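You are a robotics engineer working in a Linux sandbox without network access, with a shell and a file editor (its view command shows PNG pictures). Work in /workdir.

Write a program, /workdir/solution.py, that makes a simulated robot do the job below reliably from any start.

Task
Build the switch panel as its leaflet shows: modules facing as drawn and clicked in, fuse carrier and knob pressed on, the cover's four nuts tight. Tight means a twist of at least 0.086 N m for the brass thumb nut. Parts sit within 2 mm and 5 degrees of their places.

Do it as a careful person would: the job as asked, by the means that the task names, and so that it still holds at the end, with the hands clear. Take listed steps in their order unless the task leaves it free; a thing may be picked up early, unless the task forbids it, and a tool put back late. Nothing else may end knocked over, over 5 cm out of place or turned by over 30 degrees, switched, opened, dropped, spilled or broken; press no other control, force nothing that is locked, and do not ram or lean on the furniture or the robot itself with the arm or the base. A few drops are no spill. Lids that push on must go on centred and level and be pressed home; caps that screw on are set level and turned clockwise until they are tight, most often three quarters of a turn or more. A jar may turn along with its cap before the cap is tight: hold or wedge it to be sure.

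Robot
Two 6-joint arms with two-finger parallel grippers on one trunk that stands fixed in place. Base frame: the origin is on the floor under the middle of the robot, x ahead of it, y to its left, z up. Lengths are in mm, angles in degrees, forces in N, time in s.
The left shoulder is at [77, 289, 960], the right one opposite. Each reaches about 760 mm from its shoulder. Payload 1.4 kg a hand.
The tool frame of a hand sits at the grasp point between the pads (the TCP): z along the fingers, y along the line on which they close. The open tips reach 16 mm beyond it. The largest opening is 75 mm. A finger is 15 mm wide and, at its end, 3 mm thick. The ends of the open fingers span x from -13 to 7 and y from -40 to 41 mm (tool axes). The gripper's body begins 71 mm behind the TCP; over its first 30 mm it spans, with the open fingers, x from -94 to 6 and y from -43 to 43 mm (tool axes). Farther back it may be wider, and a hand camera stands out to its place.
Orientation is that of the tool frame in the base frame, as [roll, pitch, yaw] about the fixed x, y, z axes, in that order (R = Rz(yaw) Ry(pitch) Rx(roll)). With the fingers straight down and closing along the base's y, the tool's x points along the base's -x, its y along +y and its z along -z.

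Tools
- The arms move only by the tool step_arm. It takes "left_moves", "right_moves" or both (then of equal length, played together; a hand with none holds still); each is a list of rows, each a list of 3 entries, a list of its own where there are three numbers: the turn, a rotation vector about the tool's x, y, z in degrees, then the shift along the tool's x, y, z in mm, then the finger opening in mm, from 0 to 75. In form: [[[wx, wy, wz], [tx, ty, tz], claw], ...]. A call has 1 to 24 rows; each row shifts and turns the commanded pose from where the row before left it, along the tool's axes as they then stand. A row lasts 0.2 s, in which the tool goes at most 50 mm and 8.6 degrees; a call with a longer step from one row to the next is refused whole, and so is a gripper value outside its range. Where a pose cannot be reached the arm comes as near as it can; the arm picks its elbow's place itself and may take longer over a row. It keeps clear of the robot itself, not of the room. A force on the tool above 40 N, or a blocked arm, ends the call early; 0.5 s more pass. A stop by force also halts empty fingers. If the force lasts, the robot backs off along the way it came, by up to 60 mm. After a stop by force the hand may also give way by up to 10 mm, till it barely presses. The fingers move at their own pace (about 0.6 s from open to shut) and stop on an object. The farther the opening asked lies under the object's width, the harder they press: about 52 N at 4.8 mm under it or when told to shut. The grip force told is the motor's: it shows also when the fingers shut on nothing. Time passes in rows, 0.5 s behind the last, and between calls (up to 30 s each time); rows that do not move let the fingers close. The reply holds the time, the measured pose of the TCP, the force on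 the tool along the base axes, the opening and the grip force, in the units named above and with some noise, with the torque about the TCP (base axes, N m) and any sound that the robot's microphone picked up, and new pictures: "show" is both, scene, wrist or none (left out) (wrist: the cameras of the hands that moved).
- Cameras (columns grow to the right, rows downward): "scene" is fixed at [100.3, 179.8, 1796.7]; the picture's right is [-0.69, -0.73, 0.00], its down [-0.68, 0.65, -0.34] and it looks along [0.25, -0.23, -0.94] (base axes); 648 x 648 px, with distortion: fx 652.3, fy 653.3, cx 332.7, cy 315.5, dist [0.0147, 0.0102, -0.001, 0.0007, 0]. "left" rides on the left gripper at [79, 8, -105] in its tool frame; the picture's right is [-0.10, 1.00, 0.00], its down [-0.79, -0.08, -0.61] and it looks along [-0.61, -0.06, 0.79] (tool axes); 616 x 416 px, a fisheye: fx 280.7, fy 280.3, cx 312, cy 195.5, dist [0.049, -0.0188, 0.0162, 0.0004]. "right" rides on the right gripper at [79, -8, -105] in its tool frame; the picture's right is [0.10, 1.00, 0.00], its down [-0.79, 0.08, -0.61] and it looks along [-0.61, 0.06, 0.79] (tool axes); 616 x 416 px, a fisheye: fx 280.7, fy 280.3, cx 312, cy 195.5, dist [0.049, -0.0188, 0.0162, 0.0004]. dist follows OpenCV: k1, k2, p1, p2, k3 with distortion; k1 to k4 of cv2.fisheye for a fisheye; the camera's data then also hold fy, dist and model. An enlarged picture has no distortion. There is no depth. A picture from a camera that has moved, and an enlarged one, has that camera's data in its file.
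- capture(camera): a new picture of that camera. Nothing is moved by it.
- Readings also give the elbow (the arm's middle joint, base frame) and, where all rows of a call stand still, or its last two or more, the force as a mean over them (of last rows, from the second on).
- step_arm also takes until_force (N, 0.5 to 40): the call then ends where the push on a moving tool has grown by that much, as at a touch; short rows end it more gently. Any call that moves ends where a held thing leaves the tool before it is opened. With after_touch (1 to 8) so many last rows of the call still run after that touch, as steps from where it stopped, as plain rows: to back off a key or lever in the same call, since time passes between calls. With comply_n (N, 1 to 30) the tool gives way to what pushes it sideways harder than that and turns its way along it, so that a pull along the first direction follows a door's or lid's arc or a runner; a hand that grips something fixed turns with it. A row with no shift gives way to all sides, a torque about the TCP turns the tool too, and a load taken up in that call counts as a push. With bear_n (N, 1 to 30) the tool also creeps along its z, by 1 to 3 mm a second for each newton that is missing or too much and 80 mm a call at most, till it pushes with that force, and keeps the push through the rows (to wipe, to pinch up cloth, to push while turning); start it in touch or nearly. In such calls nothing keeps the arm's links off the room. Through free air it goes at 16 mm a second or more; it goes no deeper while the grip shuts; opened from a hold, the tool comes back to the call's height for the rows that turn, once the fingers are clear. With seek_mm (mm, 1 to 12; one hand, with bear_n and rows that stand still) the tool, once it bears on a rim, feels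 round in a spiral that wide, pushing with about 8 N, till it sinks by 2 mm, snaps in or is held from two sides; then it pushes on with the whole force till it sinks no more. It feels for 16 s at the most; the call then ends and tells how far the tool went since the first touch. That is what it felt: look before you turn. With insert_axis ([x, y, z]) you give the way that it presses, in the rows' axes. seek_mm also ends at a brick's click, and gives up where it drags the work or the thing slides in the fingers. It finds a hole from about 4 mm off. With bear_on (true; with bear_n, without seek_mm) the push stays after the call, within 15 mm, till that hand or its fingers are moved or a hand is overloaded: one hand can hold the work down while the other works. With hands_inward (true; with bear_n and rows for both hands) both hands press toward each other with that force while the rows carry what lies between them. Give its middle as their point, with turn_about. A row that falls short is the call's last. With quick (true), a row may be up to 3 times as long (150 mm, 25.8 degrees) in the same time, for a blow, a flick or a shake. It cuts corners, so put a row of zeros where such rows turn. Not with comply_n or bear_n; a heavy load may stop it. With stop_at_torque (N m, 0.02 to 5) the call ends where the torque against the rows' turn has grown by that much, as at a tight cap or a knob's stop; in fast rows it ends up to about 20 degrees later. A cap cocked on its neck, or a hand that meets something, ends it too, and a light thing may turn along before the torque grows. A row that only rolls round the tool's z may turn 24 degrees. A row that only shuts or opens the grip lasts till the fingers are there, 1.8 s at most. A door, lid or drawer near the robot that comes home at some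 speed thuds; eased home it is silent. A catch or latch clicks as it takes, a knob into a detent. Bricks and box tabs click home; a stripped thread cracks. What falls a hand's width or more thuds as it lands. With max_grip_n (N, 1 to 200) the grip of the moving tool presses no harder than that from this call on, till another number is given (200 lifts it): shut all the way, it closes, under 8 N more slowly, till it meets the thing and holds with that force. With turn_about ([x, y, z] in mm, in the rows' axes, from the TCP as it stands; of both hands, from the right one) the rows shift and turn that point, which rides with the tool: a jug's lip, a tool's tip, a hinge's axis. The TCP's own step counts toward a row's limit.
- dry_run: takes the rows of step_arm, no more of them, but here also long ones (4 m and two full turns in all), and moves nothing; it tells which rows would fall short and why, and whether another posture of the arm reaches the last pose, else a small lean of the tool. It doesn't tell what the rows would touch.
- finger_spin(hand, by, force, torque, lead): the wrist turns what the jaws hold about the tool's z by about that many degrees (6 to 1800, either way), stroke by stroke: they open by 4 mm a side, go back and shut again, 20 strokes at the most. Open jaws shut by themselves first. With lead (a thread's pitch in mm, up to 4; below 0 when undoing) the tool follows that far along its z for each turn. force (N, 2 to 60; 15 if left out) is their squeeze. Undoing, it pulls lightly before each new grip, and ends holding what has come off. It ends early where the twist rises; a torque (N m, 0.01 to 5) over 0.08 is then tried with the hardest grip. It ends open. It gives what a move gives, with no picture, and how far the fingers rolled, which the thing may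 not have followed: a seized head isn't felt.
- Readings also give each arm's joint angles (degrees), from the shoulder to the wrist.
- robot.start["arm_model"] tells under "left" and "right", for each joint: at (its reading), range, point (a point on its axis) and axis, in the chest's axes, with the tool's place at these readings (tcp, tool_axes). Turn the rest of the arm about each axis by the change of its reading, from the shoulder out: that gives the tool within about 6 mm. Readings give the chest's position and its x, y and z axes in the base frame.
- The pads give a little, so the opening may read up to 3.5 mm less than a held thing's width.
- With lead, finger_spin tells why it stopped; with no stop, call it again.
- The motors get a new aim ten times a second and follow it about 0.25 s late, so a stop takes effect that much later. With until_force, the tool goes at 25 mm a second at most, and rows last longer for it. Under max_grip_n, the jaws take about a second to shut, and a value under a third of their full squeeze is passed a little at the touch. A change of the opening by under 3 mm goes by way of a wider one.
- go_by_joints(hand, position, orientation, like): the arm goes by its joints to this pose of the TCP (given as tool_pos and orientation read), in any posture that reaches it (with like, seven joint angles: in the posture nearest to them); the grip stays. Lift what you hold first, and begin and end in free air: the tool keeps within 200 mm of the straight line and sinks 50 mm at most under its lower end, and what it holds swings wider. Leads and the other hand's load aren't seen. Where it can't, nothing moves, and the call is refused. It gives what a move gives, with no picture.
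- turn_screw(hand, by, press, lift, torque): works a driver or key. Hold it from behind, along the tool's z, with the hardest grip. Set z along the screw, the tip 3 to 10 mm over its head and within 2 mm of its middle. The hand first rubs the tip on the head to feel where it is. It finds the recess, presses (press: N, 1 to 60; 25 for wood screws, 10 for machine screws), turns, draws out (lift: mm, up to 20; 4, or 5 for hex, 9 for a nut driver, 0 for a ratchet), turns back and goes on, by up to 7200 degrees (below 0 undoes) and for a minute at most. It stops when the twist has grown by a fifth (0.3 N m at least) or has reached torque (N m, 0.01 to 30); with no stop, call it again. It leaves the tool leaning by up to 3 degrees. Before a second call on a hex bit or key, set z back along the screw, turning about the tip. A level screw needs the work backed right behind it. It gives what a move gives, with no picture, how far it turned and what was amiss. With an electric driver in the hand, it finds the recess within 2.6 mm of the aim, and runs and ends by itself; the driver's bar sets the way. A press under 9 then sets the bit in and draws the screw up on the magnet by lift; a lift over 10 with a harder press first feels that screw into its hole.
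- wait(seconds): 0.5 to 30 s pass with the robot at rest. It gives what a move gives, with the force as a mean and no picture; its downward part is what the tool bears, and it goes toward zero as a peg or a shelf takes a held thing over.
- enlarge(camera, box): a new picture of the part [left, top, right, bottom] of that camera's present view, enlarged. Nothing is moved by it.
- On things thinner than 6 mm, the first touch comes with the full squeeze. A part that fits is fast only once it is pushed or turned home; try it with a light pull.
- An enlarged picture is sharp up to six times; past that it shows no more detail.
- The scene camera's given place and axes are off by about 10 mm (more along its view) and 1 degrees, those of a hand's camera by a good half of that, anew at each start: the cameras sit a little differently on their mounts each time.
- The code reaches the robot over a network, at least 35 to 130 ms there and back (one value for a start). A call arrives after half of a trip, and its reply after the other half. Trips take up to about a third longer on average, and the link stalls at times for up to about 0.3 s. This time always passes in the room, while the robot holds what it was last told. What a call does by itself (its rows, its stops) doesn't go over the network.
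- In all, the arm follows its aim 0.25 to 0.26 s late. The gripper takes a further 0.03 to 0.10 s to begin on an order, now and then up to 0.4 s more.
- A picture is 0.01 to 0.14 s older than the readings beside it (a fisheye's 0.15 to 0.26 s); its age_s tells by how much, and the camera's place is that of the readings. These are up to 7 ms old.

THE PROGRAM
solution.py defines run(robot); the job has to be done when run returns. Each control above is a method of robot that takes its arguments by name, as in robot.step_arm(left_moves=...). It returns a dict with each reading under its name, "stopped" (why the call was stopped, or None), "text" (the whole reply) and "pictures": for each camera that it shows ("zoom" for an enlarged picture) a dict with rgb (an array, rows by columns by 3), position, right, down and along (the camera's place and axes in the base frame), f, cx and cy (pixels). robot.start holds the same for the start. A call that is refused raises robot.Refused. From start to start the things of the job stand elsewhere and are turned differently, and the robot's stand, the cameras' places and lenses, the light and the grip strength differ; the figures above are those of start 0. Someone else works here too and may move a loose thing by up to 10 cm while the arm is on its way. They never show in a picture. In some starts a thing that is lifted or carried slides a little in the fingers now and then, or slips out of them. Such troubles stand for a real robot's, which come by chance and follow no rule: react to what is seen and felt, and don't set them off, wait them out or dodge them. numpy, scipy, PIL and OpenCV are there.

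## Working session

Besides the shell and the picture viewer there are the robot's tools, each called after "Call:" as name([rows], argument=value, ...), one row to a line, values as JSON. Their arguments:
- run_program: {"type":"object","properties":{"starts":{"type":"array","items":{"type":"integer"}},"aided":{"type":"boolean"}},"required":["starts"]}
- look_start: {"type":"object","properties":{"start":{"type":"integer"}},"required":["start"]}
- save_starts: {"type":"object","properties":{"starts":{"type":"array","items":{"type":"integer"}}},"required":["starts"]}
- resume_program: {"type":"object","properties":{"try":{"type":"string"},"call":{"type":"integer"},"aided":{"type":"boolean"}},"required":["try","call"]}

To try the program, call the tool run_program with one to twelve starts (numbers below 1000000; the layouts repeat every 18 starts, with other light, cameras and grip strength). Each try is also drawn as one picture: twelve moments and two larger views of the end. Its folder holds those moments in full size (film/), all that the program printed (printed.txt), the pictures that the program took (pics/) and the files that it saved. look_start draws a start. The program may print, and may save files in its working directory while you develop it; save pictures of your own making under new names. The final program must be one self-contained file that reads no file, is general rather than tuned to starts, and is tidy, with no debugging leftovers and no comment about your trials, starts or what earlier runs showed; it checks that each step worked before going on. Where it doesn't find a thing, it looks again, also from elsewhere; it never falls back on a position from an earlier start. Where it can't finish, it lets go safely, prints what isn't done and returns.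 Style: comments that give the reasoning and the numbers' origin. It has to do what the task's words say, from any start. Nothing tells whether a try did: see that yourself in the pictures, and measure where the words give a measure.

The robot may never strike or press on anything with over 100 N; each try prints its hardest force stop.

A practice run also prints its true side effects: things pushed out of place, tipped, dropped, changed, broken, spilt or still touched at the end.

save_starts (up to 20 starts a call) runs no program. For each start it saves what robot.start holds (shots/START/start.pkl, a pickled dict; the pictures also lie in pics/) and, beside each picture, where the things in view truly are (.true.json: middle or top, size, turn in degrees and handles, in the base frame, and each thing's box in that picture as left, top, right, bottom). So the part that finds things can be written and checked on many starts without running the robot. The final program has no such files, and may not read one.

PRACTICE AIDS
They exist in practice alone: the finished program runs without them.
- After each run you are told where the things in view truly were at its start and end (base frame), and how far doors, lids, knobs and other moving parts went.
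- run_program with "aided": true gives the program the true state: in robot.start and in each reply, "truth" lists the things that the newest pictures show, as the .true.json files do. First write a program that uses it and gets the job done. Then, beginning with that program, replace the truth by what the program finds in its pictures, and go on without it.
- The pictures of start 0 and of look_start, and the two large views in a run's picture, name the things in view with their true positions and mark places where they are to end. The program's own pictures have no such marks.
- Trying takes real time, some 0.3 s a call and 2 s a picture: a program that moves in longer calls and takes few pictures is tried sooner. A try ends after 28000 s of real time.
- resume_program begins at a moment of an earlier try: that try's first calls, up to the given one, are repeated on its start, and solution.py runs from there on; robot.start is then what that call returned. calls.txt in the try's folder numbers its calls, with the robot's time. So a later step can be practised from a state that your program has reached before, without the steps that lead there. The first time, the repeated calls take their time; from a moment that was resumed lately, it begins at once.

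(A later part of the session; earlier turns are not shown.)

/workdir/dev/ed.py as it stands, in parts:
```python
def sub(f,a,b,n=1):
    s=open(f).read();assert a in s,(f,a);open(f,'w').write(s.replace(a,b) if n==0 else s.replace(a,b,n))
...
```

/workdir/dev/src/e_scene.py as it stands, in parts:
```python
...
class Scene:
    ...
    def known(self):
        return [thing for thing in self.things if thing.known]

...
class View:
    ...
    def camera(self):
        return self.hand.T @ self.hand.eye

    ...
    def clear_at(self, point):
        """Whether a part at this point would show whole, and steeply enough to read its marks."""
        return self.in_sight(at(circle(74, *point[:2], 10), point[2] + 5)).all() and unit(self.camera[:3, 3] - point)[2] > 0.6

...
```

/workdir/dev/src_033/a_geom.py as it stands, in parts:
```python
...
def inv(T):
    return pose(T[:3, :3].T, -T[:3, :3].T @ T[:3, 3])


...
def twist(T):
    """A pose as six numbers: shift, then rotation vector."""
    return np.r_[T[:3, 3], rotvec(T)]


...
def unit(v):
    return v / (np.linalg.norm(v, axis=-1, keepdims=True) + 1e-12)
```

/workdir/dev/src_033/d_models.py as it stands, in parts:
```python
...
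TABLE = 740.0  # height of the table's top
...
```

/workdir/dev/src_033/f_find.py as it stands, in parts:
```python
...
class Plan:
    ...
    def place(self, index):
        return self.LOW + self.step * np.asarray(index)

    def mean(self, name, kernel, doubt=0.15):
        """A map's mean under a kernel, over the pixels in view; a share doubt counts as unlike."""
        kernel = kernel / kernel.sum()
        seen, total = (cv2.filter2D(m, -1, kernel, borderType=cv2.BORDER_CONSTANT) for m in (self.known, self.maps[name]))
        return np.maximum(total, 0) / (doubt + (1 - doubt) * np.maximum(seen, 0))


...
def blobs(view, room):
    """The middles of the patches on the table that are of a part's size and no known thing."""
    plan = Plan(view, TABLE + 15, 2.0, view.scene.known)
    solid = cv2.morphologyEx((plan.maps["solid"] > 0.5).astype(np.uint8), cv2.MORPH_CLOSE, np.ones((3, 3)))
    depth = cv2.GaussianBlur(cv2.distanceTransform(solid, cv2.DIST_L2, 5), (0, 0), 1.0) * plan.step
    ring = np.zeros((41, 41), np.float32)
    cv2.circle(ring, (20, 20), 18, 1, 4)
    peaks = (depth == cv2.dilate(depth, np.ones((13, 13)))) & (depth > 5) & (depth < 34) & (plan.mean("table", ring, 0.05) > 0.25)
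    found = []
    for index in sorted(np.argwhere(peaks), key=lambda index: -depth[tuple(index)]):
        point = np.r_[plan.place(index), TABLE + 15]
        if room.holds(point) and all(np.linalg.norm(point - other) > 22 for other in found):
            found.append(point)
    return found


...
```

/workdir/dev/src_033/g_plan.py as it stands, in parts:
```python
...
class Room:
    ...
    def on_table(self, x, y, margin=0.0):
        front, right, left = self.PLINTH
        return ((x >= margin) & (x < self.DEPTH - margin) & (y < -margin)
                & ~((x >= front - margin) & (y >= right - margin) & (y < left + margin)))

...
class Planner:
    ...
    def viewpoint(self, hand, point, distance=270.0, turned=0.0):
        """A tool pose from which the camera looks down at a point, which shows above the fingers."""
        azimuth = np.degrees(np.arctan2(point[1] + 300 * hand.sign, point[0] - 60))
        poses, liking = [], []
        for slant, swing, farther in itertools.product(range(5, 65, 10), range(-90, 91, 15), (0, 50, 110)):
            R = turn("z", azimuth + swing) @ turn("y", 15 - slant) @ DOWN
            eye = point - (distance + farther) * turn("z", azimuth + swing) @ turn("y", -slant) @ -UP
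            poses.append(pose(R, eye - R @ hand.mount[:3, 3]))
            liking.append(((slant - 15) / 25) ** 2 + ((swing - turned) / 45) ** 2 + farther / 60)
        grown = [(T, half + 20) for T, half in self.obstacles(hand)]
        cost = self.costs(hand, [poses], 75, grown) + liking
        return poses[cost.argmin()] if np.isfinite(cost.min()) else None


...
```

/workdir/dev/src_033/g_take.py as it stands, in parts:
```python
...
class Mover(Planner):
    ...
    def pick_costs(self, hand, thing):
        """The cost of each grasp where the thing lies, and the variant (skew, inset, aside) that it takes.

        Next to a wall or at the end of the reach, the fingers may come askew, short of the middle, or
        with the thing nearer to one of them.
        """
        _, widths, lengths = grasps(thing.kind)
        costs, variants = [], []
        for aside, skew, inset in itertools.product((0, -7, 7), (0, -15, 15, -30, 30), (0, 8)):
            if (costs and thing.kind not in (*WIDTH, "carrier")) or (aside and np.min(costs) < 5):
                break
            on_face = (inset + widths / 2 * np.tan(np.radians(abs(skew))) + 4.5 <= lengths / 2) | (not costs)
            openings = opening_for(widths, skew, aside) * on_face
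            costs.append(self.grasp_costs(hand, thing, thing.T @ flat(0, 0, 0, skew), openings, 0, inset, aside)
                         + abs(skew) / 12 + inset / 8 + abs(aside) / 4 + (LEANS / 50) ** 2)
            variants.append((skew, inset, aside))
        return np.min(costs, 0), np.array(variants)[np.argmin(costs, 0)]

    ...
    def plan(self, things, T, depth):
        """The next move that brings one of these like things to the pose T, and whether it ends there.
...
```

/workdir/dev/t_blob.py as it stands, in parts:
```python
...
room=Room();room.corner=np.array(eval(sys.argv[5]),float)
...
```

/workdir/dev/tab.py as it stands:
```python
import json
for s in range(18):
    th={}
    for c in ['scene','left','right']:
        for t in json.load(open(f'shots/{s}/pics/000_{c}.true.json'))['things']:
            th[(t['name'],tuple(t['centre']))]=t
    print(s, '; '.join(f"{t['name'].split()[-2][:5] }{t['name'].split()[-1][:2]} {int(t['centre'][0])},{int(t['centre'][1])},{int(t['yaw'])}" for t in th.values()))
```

```bash
cd /workdir/dev; cat hooks.py tests/common.py tests/full.py core.py build.py; ls; ls tests; cat sm lg; cat show.py
```

```text
import pickle,time as _time,os,traceback
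np.set_printoptions(precision=2,suppress=True,linewidth=170)
_T0=_time.time();_print=print
def print(*a,**k):
    if 'file' in k or not os.path.isdir('views'): _print(*a,**k)
class Wrap:
    calls=0;pics=0;sim=0;spent={}
    def __init__(s,robot): s.r=robot;s.start=robot.start;s.Refused=robot.Refused
    def __getattr__(s,name):
        def f(**k):
            t=_time.time()
            try: out=getattr(s.r,name)(**k)
            except s.Refused as e: Wrap.calls+=1;log('REFUSED',name,e);raise
            e=Wrap.spent.setdefault(name,[0,0]);e[0]+=1;e[1]=round(e[1]+_time.time()-t,1)
            if e[0]==1 and name in('capture','enlarge'): log(name,list(out))
            Wrap.calls+=1;Wrap.sim=out.get('time',Wrap.sim);Wrap.pics+=len(out.get('pictures') or {})
            if out.get('pictures'): Wrap.truth=out.get('truth')
            if out.get('stopped'): log('STOPPED',name,out['stopped'])
            if 'short' in out['text'] or 'reach' in out['text']: log('TEXT',out['text'][:260].replace('\n',' | '))
            for w in ('click','thud','crack','sound'):
                if w in out['text'].lower(): log('HEARD',[l for l in out['text'].split('\n') if w in l.lower()][0][:200]);break
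            return out
        return f
def log(*a):
    with open('log.txt','a') as f: print(f'[{_time.time()-_T0:4.0f} c{Wrap.calls} p{Wrap.pics}]',*a,file=f)
def track_log(view,thing,fit,before,found):
    with open('track.txt','a') as f: print(f'p{Wrap.pics}',view.hand.side,'wide' if view.picture.dist is not None else 'zoom',thing.kind if thing else 'fingers',int(found),round(fit.share,2),fit.count,'chi',round(getattr(fit,'chi',-1),1),twist(inv(before)@fit.T),file=f)
class _P(pickle.Pickler):
    def persistent_id(s,o):
        if isinstance(o,Wrap): return 'robot'
        if isinstance(o,type) and globals().get(o.__name__) is o: return 'class:'+o.__name__
def dump(obj,name):
    with open(name,'wb') as f: _P(f).dump(obj)
def undump(name,robot=None):
    class U(pickle.Unpickler):
        def persistent_load(s,i): return robot if i=='robot' else globals()[i[6:]]
    return U(open(name,'rb')).load()
def merged(k):
    if k!='cover': return part_model(k)
    m=cover_model();m.edges['rim_step'][:]=0;return m
def checkpoint(job):
    if os.path.isdir('views'): dump(job,f'job_{Wrap.calls}.pkl')
_init=View.__init__
def _view_init(s,scene,hand,data):
    _init(s,scene,hand,data)
    if os.path.isdir('views'):
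        keep=[(h.lens,h.reply) for h in scene.hands]
        for h in scene.hands: h.lens=h.reply=None
        models=[t.model for t in scene.things]
        for t in scene.things: t.model=None
        dump((scene,hand,{k:v for k,v in data.items() if k!='rgb'},[t.kind for t in scene.things]),f'views/{Wrap.pics}.pkl')
        cv2.imwrite(f'views/{Wrap.pics}.jpg',np.asarray(data['rgb'])[...,2::-1],[1,97])
        for h,(a,b) in zip(scene.hands,keep): h.lens,h.reply=a,b
        for t,m in zip(scene.things,models): t.model=m
View.__init__=_view_init
import subprocess,re
NAMES={'panelba':'base','coverpl':'cover','fuseba':'fuse base','lampmo':'lamp','rockesw':'rocker','dimmemo':'dimmer','usbmo':'usb','sockemo':'socket','fuseca':'carrier','dimmekn':'knob','thumbnu':'nut'}
def start_no(): return int(re.search(r'start(\d+)',os.getcwd()).group(1))
def preload(job):
    line=subprocess.run(['python3','dev/tab.py'],cwd='/workdir',capture_output=True,text=True).stdout.strip().split('\n')[start_no()%18]
    sc=job.scene;off=0
    for item in line.split(' ',1)[1].split('; '):
        name,v=item.split();x,y,yaw=map(float,v.split(','))
        if name=='panelba': off=(sc.base.T@shift(-7))[:2,3]-[x,y];log('gauge',off);continue
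        t=next(t for t in sc.things if t.kind==NAMES[name] and not t.known)
        sc.put(t,flat(x+off[0],y+off[1],TABLE+(12 if t.kind=='cover' else 0),yaw),None,(4,.1,.1,2))
def truth_rel(job,word,near):
    """true pose of the named thing relative to the true base, and the base"""
    tr=Wrap.truth or [];tr=tr['things'] if isinstance(tr,dict) else tr
    b=[t for t in tr if 'panel base' in t['name']];c=[t for t in tr if word in t['name'] and not (word=='dimmer' and 'knob' in t['name'])]
    if not b or not c: return 'no truth',[t['name'] for t in tr]
    B=flat(*b[0]['centre'][:2],740,b[0]['yaw'])@shift(7)
    t=min(c,key=lambda t:np.linalg.norm(np.array(t['centre'])-near))
    return apply(inv(B),t['centre']),'yaw',wrap(t['yaw']-b[0]['yaw']),'tilt',t['tilt'],'foot',t['foot_top_z'][0]-740,'base',b[0]['centre'][:2],b[0]['yaw']
def resume(robot,name):
    os.mkdir('views');job=undump(name,Wrap(robot));job.planner.mishaps=[];job.room.right_end=-530;job.busy=getattr(job,'busy',None)
    for t in job.scene.things:
        for k,v in dict(origin=None,seat=None,turned=0.,looks=t.kind).items(): setattr(t,k,getattr(t,k,v))
    for h in job.scene.hands: h.practised,h.tries,h.lag=h.q,0,{1: FRICTION.copy(), -1: -FRICTION}
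    job.base.model=base_model();job.cover.model=cover_model()
    for t in job.scene.things[2:]: t.model=part_model(t.kind)
    for k,seat in job.scene.fixed: job.base.model.add(merged(k),seat)
    return job
def say(r):
    log('SAY',' | '.join(l for l in r['text'].split('\n') if not re.match(r'(left|right)_(ori|elbow|joint|tool)|chest|time',l))[-600:])
def truth_off(job,thing,seat):
    t=truth_rel(job,{'fuse base':'fuse base','carrier':'carrier'}.get(thing.kind,thing.kind),thing.T[:3,3])
    if len(t)<5: return ()
    return 'T',(t[0]-seat[:3,3])[:2].round(1),'yaw',round(wrap(t[2]-yaw_of(seat))),'tilt',t[4],'foot',t[6]
def go_on(job,count=99):
    for _ in range(count):
        if not job.left_steps: break
        step=job.left_steps[0];ok=job.attempt(job.fit,*step);log('STEP',step[0],ok,round(Wrap.sim))
        if not ok: break
        job.left_steps.pop(0);checkpoint(job)
    job.finish();log('END',len(job.left_steps),'left',round(Wrap.sim))
def run(robot):
    os.mkdir('views');job=Job(Wrap(robot));job.left_steps=list(STEPS)
    try:
        ok=job.attempt(job.survey);log('SURVEY',ok,round(Wrap.sim),'missing',[t.kind for t in job.scene.things if not t.known],job.room.corner);checkpoint(job)
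        if ok: go_on(job)
    except Exception: log('CRASH',traceback.format_exc()[-900:]);checkpoint(job)
import glob,pickle,sys,time,json
from PIL import Image
for _f in sorted(glob.glob('/workdir/dev/src/*.py'))+['/workdir/dev/hooks.py']: exec(compile(open(_f).read(),_f,'exec'))
def log(*a): print(*a)
def track_log(*a): pass
View.__init__=_init
def rundir(n,start=''): return sorted(glob.glob(f'/workdir/runs/{int(n):03d}_start{start}*'))[0]
def get_view(d,p):
    scene,hand,data,kinds=undump(f'{d}/views/{p}.pkl');data['rgb']=cv2.imread(f'{d}/views/{p}.jpg')[...,::-1]
    for t in scene.things: t.model=base_model() if t.kind=='base' else cover_model() if t.kind=='cover' else part_model(t.kind)
    for k,seat in getattr(scene,'fixed',[]): scene.base.model.add(merged(k),seat)
    hand.seen_at=hand.q.copy();return View(scene,hand,data)
def overlay(v,things=None):
    im=(255*(v.picture.rgb/255.)**.7).astype(np.uint8)
    for t in [None]+list(v.scene.known if things is None else things):
        T=v.scene.expect(v.hand,t)[0];m=v.fingers if t is None else t.model
        P=visible_edges(m,T,v.picture,() if t is None else v.screens(t))[0]
        for u in v.picture.project(apply(T,P)): cv2.circle(im,(int(u[0]*8),int(u[1]*8)),6,(255,0,255) if t is None or t.kind=='base' else (0,255,0),-1,cv2.LINE_AA,3)
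    return im
def sheet(ims,cols=3,size=420):
    ims=[cv2.resize(i,(int(i.shape[1]*size/i.shape[0]),size),interpolation=cv2.INTER_AREA) for i in ims];w=max(i.shape[1] for i in ims)
    ims=[np.pad(i,((0,0),(0,w-i.shape[1]),(0,0))) for i in ims];ims+=[ims[0]*0]*(-len(ims)%cols)
    Image.fromarray(np.vstack([np.hstack(ims[i:i+cols]) for i in range(0,len(ims),cols)])).save('/workdir/dev/v/a.png')
def draw_boxes(v,im,boxes,clip):
    for T,h in boxes:
        c=np.array(list(itertools.product((-1,1),repeat=3)))*h
        for a in c:
            for e in c:
                if (a!=e).sum()==1:
                    P=apply(T,np.linspace(a,e,500));P=P[(P[:,2]>739)&(P[:,0]<clip)];X=apply(inv(v.camera),P);X=X[X[:,2]>0]
                    for u in v.picture.project(X):
                        if 0<=u[0]<im.shape[1] and 0<=u[1]<im.shape[0]: im[int(u[1]),int(u[0])]=(255,255,0)
    return im

def next_view(v,d,p):
    """the view p seen with the scene as it stands after v"""
    w=get_view(d,p);h=v.scene.hands[w.scene.hands.index(w.hand)];h.q,h.sense,h.width=w.hand.q,w.hand.sense,w.hand.width
    w.scene,w.hand=v.scene,h;v.scene.arrive(h);return w
def tr(v,t,least=.55):
    f=v.fit(t);b=v.scene.expect(v.hand,t)[0];sd=np.sqrt(np.diag(v.scene.doubt(v.scene.expect(v.hand,t)[1])));ok=f.share>least and v.scene.absorb(v.hand,t,f)
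    print(t.kind,ok,round(f.share,2),f.count,'chi',round(getattr(f,'chi',-1),1),twist(inv(b)@f.T),'sd',sd);return f
import glob,sys,os
# python3 build.py [test-name] : concatenates src/*.py (+ dev hooks and a test's run) into solution.py ; "final" = no hooks
parts=[open(f).read() for f in sorted(glob.glob('/workdir/dev/src/*.py'))]
src='\n\n'.join(p.rstrip('\n')+'\n' for p in parts)
name=sys.argv[1] if len(sys.argv)>1 else 'final'
if name=='final': src=''.join(l for l in src.splitlines(True) if '#DEV' not in l)
if name!='final':
    src+='\n\n'+open('/workdir/dev/hooks.py').read()
    if name!='dev': src+='\n\n'+open('/workdir/dev/tests/common.py').read()+'\n\n'+open(f'/workdir/dev/tests/{name}.py').read()
compile(src,'solution.py','exec')
open('/workdir/solution.py','w').write(src);print(name,len(src.split('\n')),'lines')
__pycache__
blk.py
build.py
cal13.pkl
cal13b.pkl
cal13c.pkl
core.py
dump.py
ed.py
hooks.py
ident_test.py
kin.py
lg
lib.py
meas.py
models0.py
mont.py
off.py
plan_test.py
refine.py
shape.py
sheet.py
show.py
sm
src
src_033
t.py
t1.py
t2.py
t3.py
t4.py
t5.py
t6.py
t_blob.py
tab.py
tests
v
c1.py
common.py
full.py
k1.py
look.py
n1.py
n2.py
p1.py
p2.py
pull.py
r1.py
servo.py
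survey.py
#!/bin/bash
# sm RUN_START : summary
f=$(ls -d /workdir/runs/$(printf %03d $((10#${1%_*})))_start${1#*_}* | head -1)/log.txt
grep -E "${2:-SURVEY|STEP|TROUBLE|CRASH|END}" $f | sed -E 's/^\[ *([0-9]+) c([0-9]+) p([0-9]+)\]/\1 c\2 p\3/; s/<run_path>.//; s/  +/ /g; s/\[ /[/g' | cut -c1-${3:-170}
#!/bin/bash
# lg RUN_START [grep -v pattern]
f=$(ls -d /workdir/runs/$(printf %03d $((10#${1%_*})))_start${1#*_}* | head -1)/log.txt
grep -v -E "calib|large|enlarge \[|capture \[|^ *File|^ *[~^]+$|^ *raise|^$|Traceback|^    [a-z]|${2:-zzzz}" $f | sed -E 's/^\[ *([0-9]+) c([0-9]+) p([0-9]+)\]/\3/; s/<run_path>.//; s/  +/ /g; s/\[ /[/g' | cut -c1-170
# python3 show.py RUN[_START] p1 p2 ... [raw] [cols=N] [size=N]
from core import *
a=sys.argv[1:];d=rundir(*a[0].split('_'));o=dict(x.split('=') for x in a if '=' in x)
vs=[get_view(d,p) for p in a[1:] if p.isdigit()]
sheet([(255*(v.picture.rgb/255.)**.7).astype(np.uint8) if 'raw' in a else overlay(v) for v in vs],int(o.get('cols',3)),int(o.get('size',420)))
```

```bash
cd /workdir/dev; cat t_blob.py plan_test.py ident_test.py ed.py; cd ..; python3 dev/tab.py | head -40
```

```text
from core import *
d=rundir(*sys.argv[1].split('_'));targets=np.array(eval(sys.argv[4]))
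room=Room();room.corner=np.array(eval(sys.argv[5]),float)
for p in range(int(sys.argv[2]),int(sys.argv[3])):
    try: v=get_view(d,p)
    except Exception as e: continue
    if v.picture.dist is None or v.hand.side!='right': continue
    bl=blobs(v,room);out=[]
    for t in targets:
        t3=np.r_[t,TABLE+15];near=[b for b in bl if np.linalg.norm(b[:2]-t)<35]
        out.append(f"{'B' if near else '-'}{'S' if v.in_sight(t3[None])[0] else '-'}{'C' if v.clear_at(t3) else '-'} {unit(v.camera[:3,3]-t3)[2]:.2f}")
    print(p,v.camera[:3,3].round(),*out,sep=' | ')
from core import *
import re,subprocess
class Fake:
    def __init__(s,start): s.start=start
START=pickle.load(open('../runs/014_start18/d.pkl','rb'))['start']
NAMES={'panelba':'base','coverpl':'cover','fuseba':'fuse base','lampmo':'lamp','rockesw':'rocker','dimmemo':'dimmer','usbmo':'usb','sockemo':'socket','fuseca':'carrier','dimmekn':'knob','thumbnu':'nut'}
LAY=subprocess.run(['python3','dev/tab.py'],cwd='/workdir',capture_output=True,text=True).stdout.strip().split('\n')
FRONT={0:305,1:255,4:355,5:260,7:355,8:350,9:215,14:305,17:220}
CORNER={1:(253,538),4:(352,495)}
def layout(n,cls=Lookout):
    job=cls(Fake(START));sc=job.scene
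    for item in LAY[n].split(' ',1)[1].split('; '):
        name,v=item.split();x,y,yaw=map(float,v.split(','));t=next(t for t in sc.things if t.kind==NAMES[name] and not t.known)
        sc.put(t,flat(x,y,TABLE+(12 if t.kind=='cover' else 0),yaw)@shift(7 if t.kind=='base' else 0),None,(1,1,1,1))
    job.room.corner=np.array([FRONT.get(n,sc.base.T[0,3]-170),sc.cover.T[1,3]+115])
    for t in sc.known:
        if t.kind!='cover' and t.T[0,3]>job.room.corner[0]+290 and t.T[1,3]<0: job.room.corner[1]=max(job.room.corner[1],t.T[1,3]+680+(34 if t.kind in WIDTH else 24))
    if n in CORNER: job.room.corner=np.array(CORNER[n],float)
    for h in sc.hands: h.q=backward(h.sign,parking(h))
    return job
def describe(m,direct):
    lean=np.degrees(np.arcsin(np.linalg.norm(m.grasp[:2,2])))
    return f"{m.hand.side[0]}{m.cost:.1f}/{lean:.0f}"+("s" if np.abs(m.reach-m.grasp).max()>.01 else "")+("" if direct else ">")
def why(P,h,thing,T,opening,depth=0,inset=0,leans=range(0,18,2)):
    poses=T@grasps(thing.kind,inset)[0];boxes=P.obstacles(h,thing)
    for k in range(len(poses)):
        row=[]
        for l in leans:
            low=shift(z=depth)@poses[k,l];q=h.rough_reading(np.array([low,shift(z=40)@low,standoff(low)]))
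            if np.isnan(q).any() or q[:,2].min()<28: row.append('far');continue
            m=np.minimum(q-JOINT_LOW,JOINT_HIGH-q)
            if m.min()<4: row.append(f'j{m.min(0).argmin()}');continue
            g=np.array([P.gaps(h,q,opening[k],[b]) for b in boxes]);i=np.unravel_index(g.argmin(),g.shape);row.append(f'{g.min():.0f}@{i[0]}.{i[1]}')
        print(h.side[0],'heading',round(yaw_of(T)+k*360/len(poses)),' '.join(f'{LEANS[l]}:{r}' for l,r in zip(leans,row)))
if __name__=='__main__':
  for n in map(int,sys.argv[1:]):
    job=layout(n);sc=job.scene;P=job.planner;out=[];t0=time.time()
    steps=[(k,shift(x,y,DECK-BODY),13.5) for k,x,y in LEAFLET]+[('cover',shift(z=DECK),20),('knob',shift(67.5,37,DECK+11),3),('carrier',shift(-78.75,37,DECK+1),3)]
    for kind,target,depth in steps:
        s=kind[:2]+':'
        for _ in range(3):
            parts=[t for t in sc.known if t.kind==kind and t.parent is None]
            try: m,direct=P.plan(parts,sc.base.T@target,depth)
            except Trouble: s+=f'NONE{parts[0].T[:2,3]-job.room.corner}';part=parts[0];break
            part=m.thing;s+=describe(m,direct);sc.put(part,m.target,None,(1,1,1,1))
            if direct: break
        out.append(s);sc.put(part,sc.base.T@target,sc.base,(1,1,1,1))
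    print(n,' '.join(out),round(time.time()-t0))
# identify on all zoom views of a run (views whose centre is near a true thing)
from plan_test import *
KINDS=list(WIDTH)+['knob','carrier','nut']
for a in sys.argv[1:]:
    n,st=a.split('_');d=rundir(n,st);truth=layout(int(st)%18).scene
    L=[l for l in open(d+'/log.txt') if ' ident ' in l]
    for l in L:
        p=int(re.search(r' p(\d+)\]',l).group(1));xy=np.array(re.search(r'ident \[([^\]]*)\]',l).group(1).split(),float)
        v=get_view(d,p);pt=np.r_[xy,TABLE+15];t=min(truth.known,key=lambda t:np.linalg.norm(t.T[:2,3]-xy));dist=np.linalg.norm(t.T[:2,3]-xy)
        if dist>25 and (xy[1]<-500 or p>110): continue
        t0=time.time();r=identify(v,pt,KINDS);tk=t.kind if dist<25 else 'none'
        right=[x for x in r if x[1]==tk]
        print(a,p,xy,tk,'|',[(k,round(float(s),2)) for s,k,_ in r[:3]],'dyaw',round(wrap(yaw_of(v.camera@r[0][2].T)-yaw_of(t.T),SYMMETRY[t.kind] or 1)),right[0][2].why if right else r[0][2].why,'slant',round(np.degrees(np.arccos(unit(v.camera[:3,3]-pt)[2]))),round(time.time()-t0,1),flush=True)
def sub(f,a,b,n=1):
    s=open(f).read();assert a in s,(f,a);open(f,'w').write(s.replace(a,b) if n==0 else s.replace(a,b,n))
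def between(f,a,b,new):
    s=open(f).read();i=s.index(a);j=s.index(b,i) if b else len(s);open(f,'w').write(s[:i]+new+s[j:])
0 panelba 477,38,89; coverpl 479,373,0; fuseba 690,-334,104; lampmo 471,-365,126; rockesw 544,-285,-129; rockesw 555,-346,-73; rockesw 327,-401,132; rockesw 542,-425,5; dimmemo 385,-161,-120; usbmo 440,-268,-83; sockemo 391,-337,-3; sockemo 455,-157,-85; sockemo 552,-196,133; fuseca 672,-219,-129; dimmekn 651,-399,45; thumbnu 359,255,-101
1 panelba 431,89,-91; coverpl 434,424,1; fuseba 582,-168,-105; lampmo 306,-23,155; rockesw 475,-343,-60; rockesw 426,-146,64; rockesw 638,-177,-180; rockesw 608,-234,-82; dimmemo 336,-155,82; usbmo 371,-337,-72; sockemo 312,-252,72; sockemo 409,-215,-52; sockemo 515,-212,-87; fuseca 587,-277,-109; dimmekn 443,-279,177; thumbnu 275,40,-34
2 panelba 370,56,-88; coverpl 481,348,3; fuseba 599,-365,44; lampmo 442,-312,75; rockesw 372,-252,-85; rockesw 311,-391,-7; rockesw 595,-310,-89; rockesw 426,-385,96; dimmemo 370,-327,-18; usbmo 525,-298,-134; sockemo 290,-215,-95; sockemo 291,-321,-120; sockemo 401,-190,-60; fuseca 574,-220,-35; dimmekn 369,-424,85; thumbnu 246,-36,-44
3 panelba 504,4,-85; coverpl 545,320,0; fuseba 517,-285,-54; lampmo 405,-389,49; rockesw 486,-451,142; rockesw 657,-259,-85; rockesw 579,-436,-97; rockesw 620,-320,69; dimmemo 653,-403,-96; usbmo 478,-370,-176; sockemo 405,-239,-3; sockemo 554,-350,-173; sockemo 538,-211,-75; fuseca 728,-386,74; dimmekn 603,-484,171; thumbnu 382,35,80
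4 panelba 529,35,-92; coverpl 582,362,2; fuseba 761,-255,-64; lampmo 533,-167,169; rockesw 498,-436,-86; rockesw 743,-438,-50; rockesw 419,-274,-95; rockesw 628,-363,68; dimmemo 496,-272,44; usbmo 668,-233,72; sockemo 406,-208,-2; sockemo 386,-404,81; sockemo 744,-332,-102; fuseca 553,-376,-36; dimmekn 604,-186,-137; thumbnu 487,230,160
5 panelba 401,-19,109; coverpl 476,309,-1; fuseba 508,-430,-20; lampmo 324,-460,49; rockesw 371,-371,153; rockesw 443,-424,5; rockesw 568,-273,-15; rockesw 519,-324,167; dimmemo 387,-289,44; usbmo 304,-315,7; sockemo 296,-240,-143; sockemo 302,-392,-69; sockemo 638,-276,102; fuseca 637,-391,-10; dimmekn 447,-253,0; thumbnu 343,174,-47
6 panelba 474,-18,-90; coverpl 495,320,0; fuseba 406,-378,22; lampmo 350,-380,143; rockesw 647,-271,139; rockesw 542,-467,141; rockesw 687,-371,44; rockesw 588,-386,-98; dimmemo 341,-16,-60; usbmo 493,-302,-173; sockemo 344,-158,2; sockemo 351,-312,-86; sockemo 463,-208,80; fuseca 374,-235,157; dimmekn 335,-483,-176; thumbnu 342,-99,-163
7 panelba 530,24,-91; coverpl 621,373,-1; fuseba 633,-330,177; lampmo 392,-192,-89; rockesw 492,-348,-179; rockesw 698,-231,-30; rockesw 576,-218,163; rockesw 582,-404,180; dimmemo 493,-167,90; usbmo 390,-55,177; sockemo 426,-413,55; sockemo 510,-268,-139; sockemo 701,-392,99; fuseca 691,-296,-97; dimmekn 419,-328,58; thumbnu 383,48,48
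8 panelba 532,40,-92; coverpl 558,365,1; fuseba 640,-210,88; lampmo 407,-419,-82; rockesw 458,-162,-153; rockesw 595,-390,140; rockesw 554,-320,-81; rockesw 575,-263,15; dimmemo 398,-109,-96; usbmo 391,-278,-155; sockemo 400,-39,178; sockemo 476,-369,153; sockemo 485,-257,-3; fuseca 748,-369,64; dimmekn 741,-268,-108; thumbnu 510,217,140
9 panelba 383,-6,-87; coverpl 403,315,-5; fuseba 548,-478,-81; lampmo 364,-196,-82; rockesw 367,-284,95; rockesw 457,-347,101; rockesw 568,-387,120; rockesw 442,-200,-68; dimmemo 490,-413,-43; usbmo 277,-293,-107; sockemo 441,-286,-59; sockemo 348,-406,-122; sockemo 553,-289,10; fuseca 243,-171,144; dimmekn 287,-446,-9; thumbnu 259,76,-16
10 panelba 488,42,-90; coverpl 522,356,-2; fuseba 431,-430,-62; lampmo 438,-314,-81; rockesw 516,-266,120; rockesw 501,-332,-148; rockesw 607,-329,156; rockesw 700,-339,117; dimmemo 464,-175,-58; usbmo 361,-286,-52; sockemo 369,-177,100; sockemo 338,-416,52; sockemo 543,-150,91; fuseca 428,-374,128; dimmekn 705,-219,-145; thumbnu 328,49,145
11 panelba 427,40,-86; coverpl 462,369,-4; fuseba 476,-229,-105; lampmo 299,-389,-22; rockesw 295,-288,-35; rockesw 628,-259,-176; rockesw 403,-425,-105; rockesw 637,-360,-81; dimmemo 283,-12,-98; usbmo 369,-349,-11; sockemo 330,-197,-163; sockemo 447,-169,93; sockemo 558,-267,173; fuseca 591,-411,-33; dimmekn 522,-340,72; thumbnu 385,244,-173
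12 panelba 470,37,-90; coverpl 524,373,-4; fuseba 381,-432,83; lampmo 422,-140,73; rockesw 628,-359,-73; rockesw 670,-214,71; rockesw 538,-209,83; rockesw 556,-411,-90; dimmemo 332,-92,-12; usbmo 361,-360,29; sockemo 398,-216,66; sockemo 334,-9,40; sockemo 509,-334,-20; fuseca 468,-191,-14; dimmekn 548,-139,-42; thumbnu 360,188,119
13 panelba 379,17,-89; coverpl 432,364,-2; fuseba 603,-264,-173; lampmo 339,-420,-118; rockesw 570,-394,-83; rockesw 500,-324,-86; rockesw 485,-234,-157; rockesw 458,-367,-101; dimmemo 333,-181,-100; usbmo 275,-282,-87; sockemo 251,-210,-3; sockemo 295,-347,-10; sockemo 249,-122,-85; fuseca 396,-181,-121; dimmekn 340,-253,-159; thumbnu 247,39,-12
14 panelba 446,143,-74; coverpl 560,463,1; fuseba 538,-211,94; lampmo 623,-242,100; rockesw 365,-289,-118; rockesw 617,-325,99; rockesw 621,-149,100; rockesw 459,-164,154; dimmemo 537,-318,-96; usbmo 381,-168,-93; sockemo 453,-95,-1; sockemo 437,-250,-170; sockemo 534,-126,-102; fuseca 688,-287,96; dimmekn 424,-334,38; thumbnu 318,386,-53
15 panelba 520,37,-90; coverpl 536,369,-1; fuseba 540,-187,62; lampmo 649,-360,-173; rockesw 744,-335,-23; rockesw 642,-264,63; rockesw 407,-344,-106; rockesw 575,-415,108; dimmemo 386,6,163; usbmo 474,-187,-83; sockemo 433,-276,-16; sockemo 457,-405,175; sockemo 393,-109,178; fuseca 551,-254,82; dimmekn 619,-158,94; thumbnu 434,242,6
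16 panelba 433,7,-92; coverpl 480,323,0; fuseba 313,-422,-74; lampmo 307,-347,-62; rockesw 481,-358,179; rockesw 382,-294,102; rockesw 464,-426,73; rockesw 537,-295,121; dimmemo 402,-188,-107; usbmo 303,-140,175; sockemo 330,-229,11; sockemo 543,-412,4; sockemo 450,-290,-97; fuseca 594,-333,-104; dimmekn 524,-213,-59; thumbnu 296,-72,121
17 panelba 370,87,-90; coverpl 393,407,1; fuseba 424,-208,-10; lampmo 244,-24,127; rockesw 603,-348,106; rockesw 428,-363,64; rockesw 442,-103,46; rockesw 565,-166,-76; dimmemo 365,-217,-84; usbmo 251,-264,49; sockemo 227,66,-7; sockemo 323,-134,29; sockemo 487,-275,31; fuseca 553,-295,147; dimmekn 615,-237,-2; thumbnu 259,216,5
```

```bash
cd /workdir/dev; ./lg 33_36 | grep -E "ident" | sed -n '1,200p' | awk '$1 ~ /^1[2-5][0-9]$/' | head -20; ./lg 33_39 | grep ident | awk '$1>=186' | head -14; python3 show.py 33_36 123 128 135 147 raw cols=4 size=350 && echo ok
```

```text
123 ident [558. -274.] [('rocker', 0.07), ('rocker', 0.0)] [0.32 0.13 0.6 1. 0.29]
128 ident [558. -274.] [('rocker', 0.02), ('rocker', 0.02)] [0.14 0.09 0.54 1. 0.23]
130 ident [406. -496.] [('rocker', 0.0), ('rocker', 0.0)] [0.26 0.39 1. 0. 0. ]
135 ident [564. -278.] [('rocker', 0.07), ('rocker', 0.07)] [0.31 0.13 0.62 1. 0.36]
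141 ident [608. -490.] [('rocker', 0.0), ('rocker', 0.0)] [0.34 0.35 1. 0.42 0. ]
143 ident [396. -488.] [('rocker', 0.0), ('rocker', 0.0)] [0.35 0. 0.98 0.86 0. ]
145 ident [608. -490.] [('rocker', 0.0), ('rocker', 0.0)] [0.29 0.35 0.96 0.85 0. ]
147 ident [560. -276.] [('rocker', 0.13), ('rocker', 0.07)] [0.4 0.17 0.8 1. 0.2 ]
152 ident [560. -276.] [('rocker', 0.04), ('rocker', 0.0)] [0.32 0.04 0.76 0.95 0.19]
154 ident [562. -278.] [('rocker', 0.11), ('rocker', 0.05)] [0.4 0.17 0.91 1. 0.16]
156 ident [564. -280.] [('rocker', 0.0), ('rocker', 0.0)] [0.4 0. 0.56 1. 0.27]
186 ident [684. -250.] [('rocker', 0.37), ('rocker', 0.0)] [0.68 0.35 0.91 1. 0.69]
187 ident [656. -260.] [('rocker', 0.64), ('rocker', 0.12)] [0.69 0.96 0.94 1. 0.66]
192 ident [734. -298.] [('rocker', 0.11), ('rocker', 0.0)] [0.45 0.13 0.69 1. 0.21]
199 ident [738. -298.] [('rocker', 0.06), ('rocker', 0.0)] [0.37 0.04 0.73 1. 0.21]
201 ident [734. -298.] [('rocker', 0.0), ('rocker', 0.0)] [0.36 0. 0.67 1. 0.2 ]
204 ident [736. -300.] [('rocker', 0.09), ('rocker', 0.0)] [0.4 0.09 0.75 1. 0.21]
206 ident [738. -298.] [('rocker', 0.05), ('rocker', 0.0)] [0.34 0.04 0.68 1. 0.19]
214 ident [738. -298.] [('rocker', 0.06), ('rocker', 0.0)] [0.39 0.04 0.7 1. 0.2 ]
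218 ident [658. -536.] [('rocker', 0.0), ('rocker', 0.0)] [0.1 0.35 0.96 0.78 0. ]
220 ident [604. -538.] [('rocker', 0.0), ('rocker', 0.0)] [0.19 0.3 1. 0. 0. ]
221 ident [658. -536.] [('rocker', 0.0), ('rocker', 0.0)] [0.12 0.04 0.99 0.2 0. ]
222 ident [646. -598.] [('rocker', 0.0), ('rocker', 0.0)] [0.19 0.35 0.97 0.01 0. ]
224 ident [658. -536.] [('rocker', 0.0), ('rocker', 0.0)] [0.15 0. 1. 0.08 0. ]
226 ident [502. -538.] [('rocker', 0.0), ('rocker', 0.0)] [0.23 0. 0.99 0.44 0. ]
ok
```

View /workdir/dev/v/a.png

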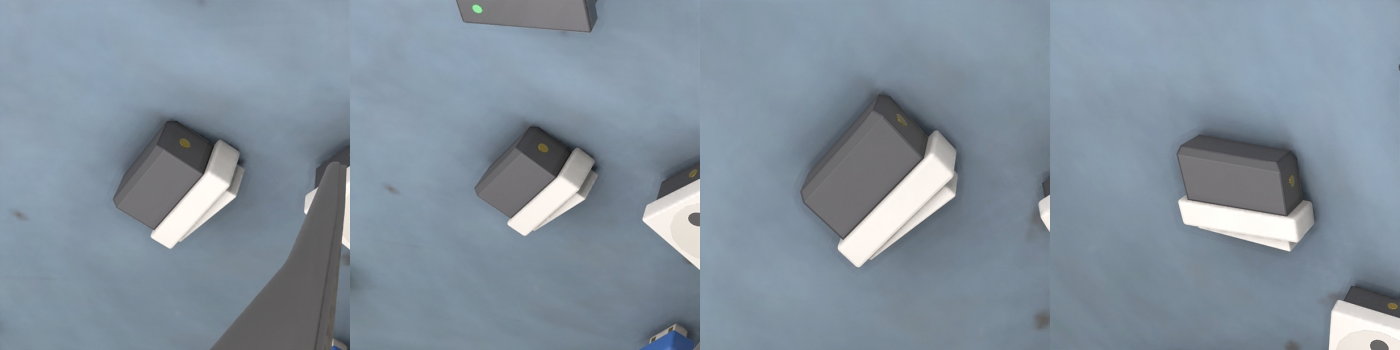

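```bash
cd /workdir/dev; cat > /tmp/e1.py <<'EOF'
import sys; sys.path.insert(0,'/workdir/dev')
from ed import *
f='src/f_find.py'
sub(f,'''    solid = cv2.morphologyEx((plan.maps["solid"] > 0.5).astype(np.uint8), cv2.MORPH_CLOSE, np.ones((3, 3)))
''','''    # A part that shows against a wall would merge with it, so only what shows against the table counts.
    eye, cells = view.camera[:3, 3], plan.place(np.moveaxis(np.indices(plan.known.shape), 0, -1))
    behind = eye[:2] + (cells - eye[:2]) * (eye[2] - TABLE) / (eye[2] - TABLE - 15)
    plan.known *= room.on_table(*np.moveaxis(behind - room.corner, -1, 0), 6)
    solid = cv2.morphologyEx((plan.maps["solid"] * plan.known > 0.5).astype(np.uint8), cv2.MORPH_CLOSE, np.ones((3, 3)))
''')
sub(f,'''        seen, total = (cv2.filter2D(m, -1, kernel, borderType=cv2.BORDER_CONSTANT) for m in (self.known, self.maps[name]))
''','''        seen, total = (cv2.filter2D(self.known * m, -1, kernel, borderType=cv2.BORDER_CONSTANT) for m in (1, self.maps[name]))
''')
sub('src/e_scene.py','unit(self.camera[:3, 3] - point)[2] > 0.6','unit(self.camera[:3, 3] - point)[2] > 0.5')
sub('src/g_plan.py','(0, 50, 110)):','(0, -50, 50, 110)):')
sub('src/g_plan.py','+ farther / 60)','+ abs(farther) / 60)')
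EOF
python3 /tmp/e1.py; ./sm 33_40 "SURVEY" 300; python3 t_blob.py 33_40 10 120 "[(761,-255),(743,-438),(744,-332)]" "(345,500)"; ./sm 33_39 "SURVEY" 300;  python3 t_blob.py 33_39 10 210 "[(728,-386),(738,-298)]" "(360,435)"
```

```text
673 c371 p118 SURVEY True 552 missing ['fuse base', 'rocker', 'socket'] [345. 500.]
20 | [ 352. -194.  997.] | --- 0.50 | BS- 0.46 | BS- 0.50
23 | [ 346. -328.  998.] | --- 0.50 | BSC 0.51 | BSC 0.52
28 | [ 480. -326.  947.] | BSC 0.55 | BSC 0.56 | BSC 0.59
31 | [ 481. -233.  947.] | BSC 0.56 | BS- 0.50 | BSC 0.56
55 | [ 383. -216.  972.] | --- 0.50 | BS- 0.46 | BS- 0.50
57 | [ 452. -211.  978.] | B-- 0.58 | BSC 0.52 | BSC 0.58
58 | [ 294. -222.  999.] | --- 0.46 | BS- 0.44 | --- 0.47
61 | [ 382. -287.  998.] | BSC 0.54 | --- 0.53 | BSC 0.56
62 | [ 309. -281. 1001.] | BS- 0.48 | --- 0.47 | BS- 0.49
63 | [ 391. -322.  976.] | BS- 0.51 | BS- 0.51 | BSC 0.53
64 | [ 449. -356.  946.] | BSC 0.50 | BSC 0.53 | BSC 0.54
65 | [ 274. -376.  998.] | B-- 0.44 | BS- 0.46 | --- 0.46
67 | [ 396. -387.  997.] | BS- 0.53 | BSC 0.57 | --- 0.57
68 | [ 543. -312.  915.] | BSC 0.58 | BSC 0.56 | BSC 0.62
69 | [ 468. -428.  942.] | BS- 0.48 | BSC 0.56 | BSC 0.54
77 | [ 347. -437.  997.] | BS- 0.47 | --- 0.52 | BSC 0.51
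79 | [ 532. -383.  909.] | BSC 0.51 | BSC 0.58 | BSC 0.58
80 | [ 510. -270.  934.] | BSC 0.58 | BSC 0.53 | BSC 0.59
98 | [ 399. -261.  999.] | BSC 0.56 | --- 0.53 | B-- 0.57
99 | [ 362. -410.  995.] | B-- 0.49 | BSC 0.53 | --- 0.52
100 | [ 498. -418.  947.] | BSC 0.53 | BSC 0.61 | BSC 0.59
101 | [ 515. -321.  944.] | BSC 0.60 | B-- 0.59 | BSC 0.64
114 | [ 526. -431.  911.] | BS- 0.47 | BSC 0.58 | BSC 0.55
115 | [ 511. -431.  907.] | BS- 0.44 | BSC 0.55 | BSC 0.51
116 | [ 465. -522.  949.] | BS- 0.44 | BSC 0.56 | BS- 0.50
118 | [ 517. -317.  934.] | BSC 0.58 | BSC 0.57 | BSC 0.62
563 c348 p100 SURVEY True 501 missing ['rocker'] [360. 435.]
12 | [ 321. -116. 1008.] | --- 0.46 | -S- 0.49
14 | [ 353. -254. 1008.] | --- 0.54 | --- 0.55
20 | [ 353. -384. 1007.] | BS- 0.56 | --- 0.54
24 | [ 487. -376.  955.] | BSC 0.64 | -SC 0.61
27 | [ 482. -283.  952.] | -SC 0.59 | -SC 0.61
31 | [ 470. -301.  981.] | -S- 0.64 | -SC 0.64
34 | [ 459. -331.  952.] | -SC 0.58 | -SC 0.57
36 | [ 398. -258.  981.] | -SC 0.54 | --- 0.55
37 | [ 301. -282. 1008.] | --- 0.50 | --- 0.50
40 | [ 420. -316. 1007.] | -S- 0.62 | -SC 0.62
41 | [ 369. -340. 1009.] | -SC 0.57 | -SC 0.56
42 | [ 418. -360.  985.] | -SC 0.59 | --- 0.58
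43 | [ 304. -385. 1010.] | --- 0.52 | --- 0.50
44 | [ 448. -432.  986.] | -S- 0.63 | -SC 0.59
47 | [ 389. -419. 1006.] | --- 0.59 | -S- 0.56
48 | [ 506. -354.  918.] | -SC 0.59 | -SC 0.56
49 | [ 398. -462.  984.] | -SC 0.56 | -SC 0.52
52 | [ 396. -161. 1007.] | --- 0.53 | --- 0.56
53 | [ 399. -326. 1009.] | -SC 0.60 | -SC 0.60
54 | [ 365. -469. 1007.] | --- 0.56 | -S- 0.52
55 | [ 496. -475.  955.] | -SC 0.63 | -SC 0.55
56 | [ 510. -380.  949.] | -SC 0.66 | -SC 0.62
58 | [ 463. -516.  954.] | -SC 0.56 | -S- 0.49
60 | [ 420. -611.  950.] | -S- 0.45 | --- 0.40
64 | [ 423. -552.  989.] | -SC 0.56 | -SC 0.50
68 | [ 377. -582.  982.] | -S- 0.49 | --- 0.44
73 | [ 302.  -28. 1006.] | --- 0.41 | --- 0.44
74 | [ 372. -166. 1007.] | --- 0.52 | -S- 0.54
75 | [ 408. -313. 1007.] | -SC 0.61 | -SC 0.61
76 | [ 501. -327.  954.] | -SC 0.65 | -SC 0.64
77 | [ 504. -186.  955.] | -S- 0.55 | -SC 0.61
79 | [ 430. -434.  984.] | --- 0.60 | --- 0.56
84 | [ 437. -381.  984.] | -S- 0.62 | --- 0.59
89 | [ 437. -460.  984.] | --- 0.61 | --- 0.56
94 | [ 406. -413. 1007.] | -S- 0.62 | --- 0.58
98 | [ 515. -384.  946.] | -S- 0.67 | --- 0.62
100 | [ 502. -419.  955.] | -SC 0.66 | -S- 0.60
104 | [403.  62. 896.] | --- 0.25 | --- 0.27
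119 | [ 303. -360. 1007.] | -S- 0.51 | --- 0.50
120 | [ 303. -360. 1006.] | --- 0.51 | --- 0.50
125 | [407.  38. 909.] | --- 0.28 | -S- 0.31
136 | [416.  16. 920.] | -S- 0.31 | -S- 0.34
154 | [414. -12. 917.] | -S- 0.31 | -S- 0.35
165 | [ 263. -326.  907.] | --- 0.31 | BS- 0.30
171 | [541.   9. 994.] | --- 0.48 | --- 0.55
181 | [ 326. -101. 1008.] | --- 0.46 | -S- 0.49
182 | [ 360. -240. 1008.] | -SC 0.54 | -SC 0.55
183 | [ 357. -372. 1008.] | --- 0.56 | -S- 0.55
184 | [ 488. -364.  955.] | -SC 0.64 | -SC 0.61
185 | [ 488. -272.  953.] | -SC 0.60 | -SC 0.62
190 | [ 474. -273.  953.] | -SC 0.58 | BSC 0.60
191 | [ 474. -273.  956.] | -SC 0.59 | BSC 0.60
195 | [ 327. -101. 1006.] | --- 0.45 | BS- 0.48
196 | [ 358. -242. 1009.] | -S- 0.54 | --- 0.55
197 | [ 357. -371. 1007.] | -SC 0.56 | --- 0.55
198 | [ 489. -366.  954.] | -SC 0.64 | BSC 0.61
200 | [ 487. -274.  951.] | -SC 0.59 | BSC 0.61
203 | [ 506. -300.  988.] | -SC 0.70 | BSC 0.71
205 | [ 481. -323.  951.] | -SC 0.61 | BSC 0.60
209 | [ 403. -146. 1008.] | --- 0.53 | --- 0.57
```

```bash
cd /workdir/dev; cat > /tmp/e2.py <<'EOF'
import sys; sys.path.insert(0,'/workdir/dev')
from ed import *
sub('src/g_take.py','(0, -15, 15, -30, 30), (0, 8))','(0, -15, 15), (0, 8, 15))')
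sub('plan_test.py','CORNER={1:(253,538),4:(352,495)}','CORNER={0:(305,485),1:(250,535),2:(190,495),3:(360,435),4:(345,500),5:(255,435)}')
sub('plan_test.py','''("s" if np.abs(m.reach-m.grasp).max()>.01 else "")''','''(f"s{twist(inv(m.grasp)@m.reach)[[1,5]].round()}" if np.abs(m.reach-m.grasp).max()>.01 else "")''')
EOF
python3 /tmp/e2.py; (python3 plan_test.py 1 3 > /tmp/a.txt &  python3 plan_test.py 4 0 > /tmp/b.txt; wait); cat /tmp/a.txt /tmp/b.txt; ./sm 33_39 PLAN; ./sm 33_37 "PLAN.*odd \[.*[1-9].*\] \["; python3 show.py 33_39 28 186 187 188 189 raw cols=5 size=300
```

```text
1 fu:r2.9/55>l0.2/5 la:l0.3/10 ro:r0.0/0>l0.4/10 ro:r0.0/0>l0.5/10 ro:r3.2/30 ro:NONE[ 388. -712.] di:r0.0/0>l0.8/15 us:r0.0/5>l0.0/0 so:r0.9/20 so:r0.6/15 so:r2.0/5s[ -0. -15.] co:l0.4/5 kn:r0.8/15 ca:r0.6/25>l0.3/5 28
3 fu:r3.4/40 la:r2.8/35 ro:r2.8/30 ro:r4.8/30s[ -2. -13.] ro:r0.5/25>r2.5/25 ro:r6.2/30s[ -5. -13.] di:r3.2/30 us:r1.3/20 so:r0.7/15 so:r0.5/15 so:r0.6/15 co:l2.5/20 kn:r1.6/25 ca:r2.1/50>l1.3/20 17
4 fu:r4.0/55s[3. 9.]>l1.1/20 la:r0.1/10>l1.4/25 ro:r0.0/0>l1.9/25 ro:r4.5/40 ro:r0.5/25>l3.1/30 ro:r5.1/55s[-3. -9.]>r3.6/30 di:r0.0/5>r2.6/25 us:r3.7/50s[ 3. 10.]>l0.4/10 so:r2.0/30 so:r1.3/25 so:r2.4/55>r0.6/15 co:l4.3/25 kn:r1.7/25 ca:r0.1/10>l1.6/20 34
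0 fu:r4.1/40 la:r0.5/10 ro:r0.6/15 ro:r0.9/20 ro:r1.9/20 ro:r0.1/10>l0.2/10 di:r0.1/10>l0.1/5 us:r1.6/25 so:r1.7/25 so:r3.4/35 so:r0.1/0>l0.6/15 co:l1.2/10 kn:r2.3/30 ca:r3.1/55>r0.4/10 23
564 c348 p100 PLAN fuse base right 3.4 lean 40 odd [0. 0. 0. 0. 0. 0.] [525.48 -284.72] 
664 c426 p117 PLAN lamp right 2.7 lean 35 odd [0. 0. 0. 0. 0. 0.] [414.22 -386.86] 
686 c445 p121 PLAN lamp right 3.8 lean 35 odd [0. 0. 0. 0. 0. 0.] [426.46 -475.26] 
753 c493 p132 PLAN rocker right 2.7 lean 30 odd [0. 0. 0. 0. 0. 0.] [585.45 -433.81] 
856 c568 p149 PLAN rocker right 5.1 lean 30 odd [-0. -2. 0. -7. 0. -13.] [493.7 -448.71] 
930 c617 p161 PLAN rocker right 0.5 lean 25 odd [0. 0. 0. 0. 0. 0.] [626.41 -319.62] [410. -320.]
967 c642 p167 PLAN rocker right 2.6 lean 25 odd [0. 0. 0. 0. 0. 0.] [409.97 -320.28] 
1096 c726 p187 PLAN rocker right 9.2 lean 35 odd [1. -2. -1. -17. -0. -25.] [666.2 -259.63] 
351 c176 p52 PLAN fuse base right 3.4 lean 50 odd [0. 0. 0. 0. 0. 0.] [582.39 -170.45] [290. 175.]
519 c308 p83 PLAN rocker right 0.0 lean 0 odd [0. 0. 0. 0. 0. 0.] [427.11 -148.49] [290. -35.]
762 c488 p124 PLAN rocker right 22.2 lean 50 odd [-1. -9. 2. -11. 0. -10.] [638.62 -177.34] [290. 115.]
861 c560 p140 PLAN dimmer right 0.0 lean 0 odd [0. 0. 0. 0. 0. 0.] [337.4 -156.47] [290. -155.]
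1185 c779 p191 PLAN socket right 2.0 lean 5 odd [-0. -0. 0. -1. 0. -15.] [314.14 -252.56] 
1217 c803 p196 PLAN socket right 2.4 lean 15 odd [-0. -1. 0. -4. 0. -14.] [314.6 -255.72] 
2966 c1876 p352 PLAN carrier right 0.7 lean 30 odd [0. 0. 0. 0. 0. 0.] [588.21 -277.3 ] [290. -5.]
```

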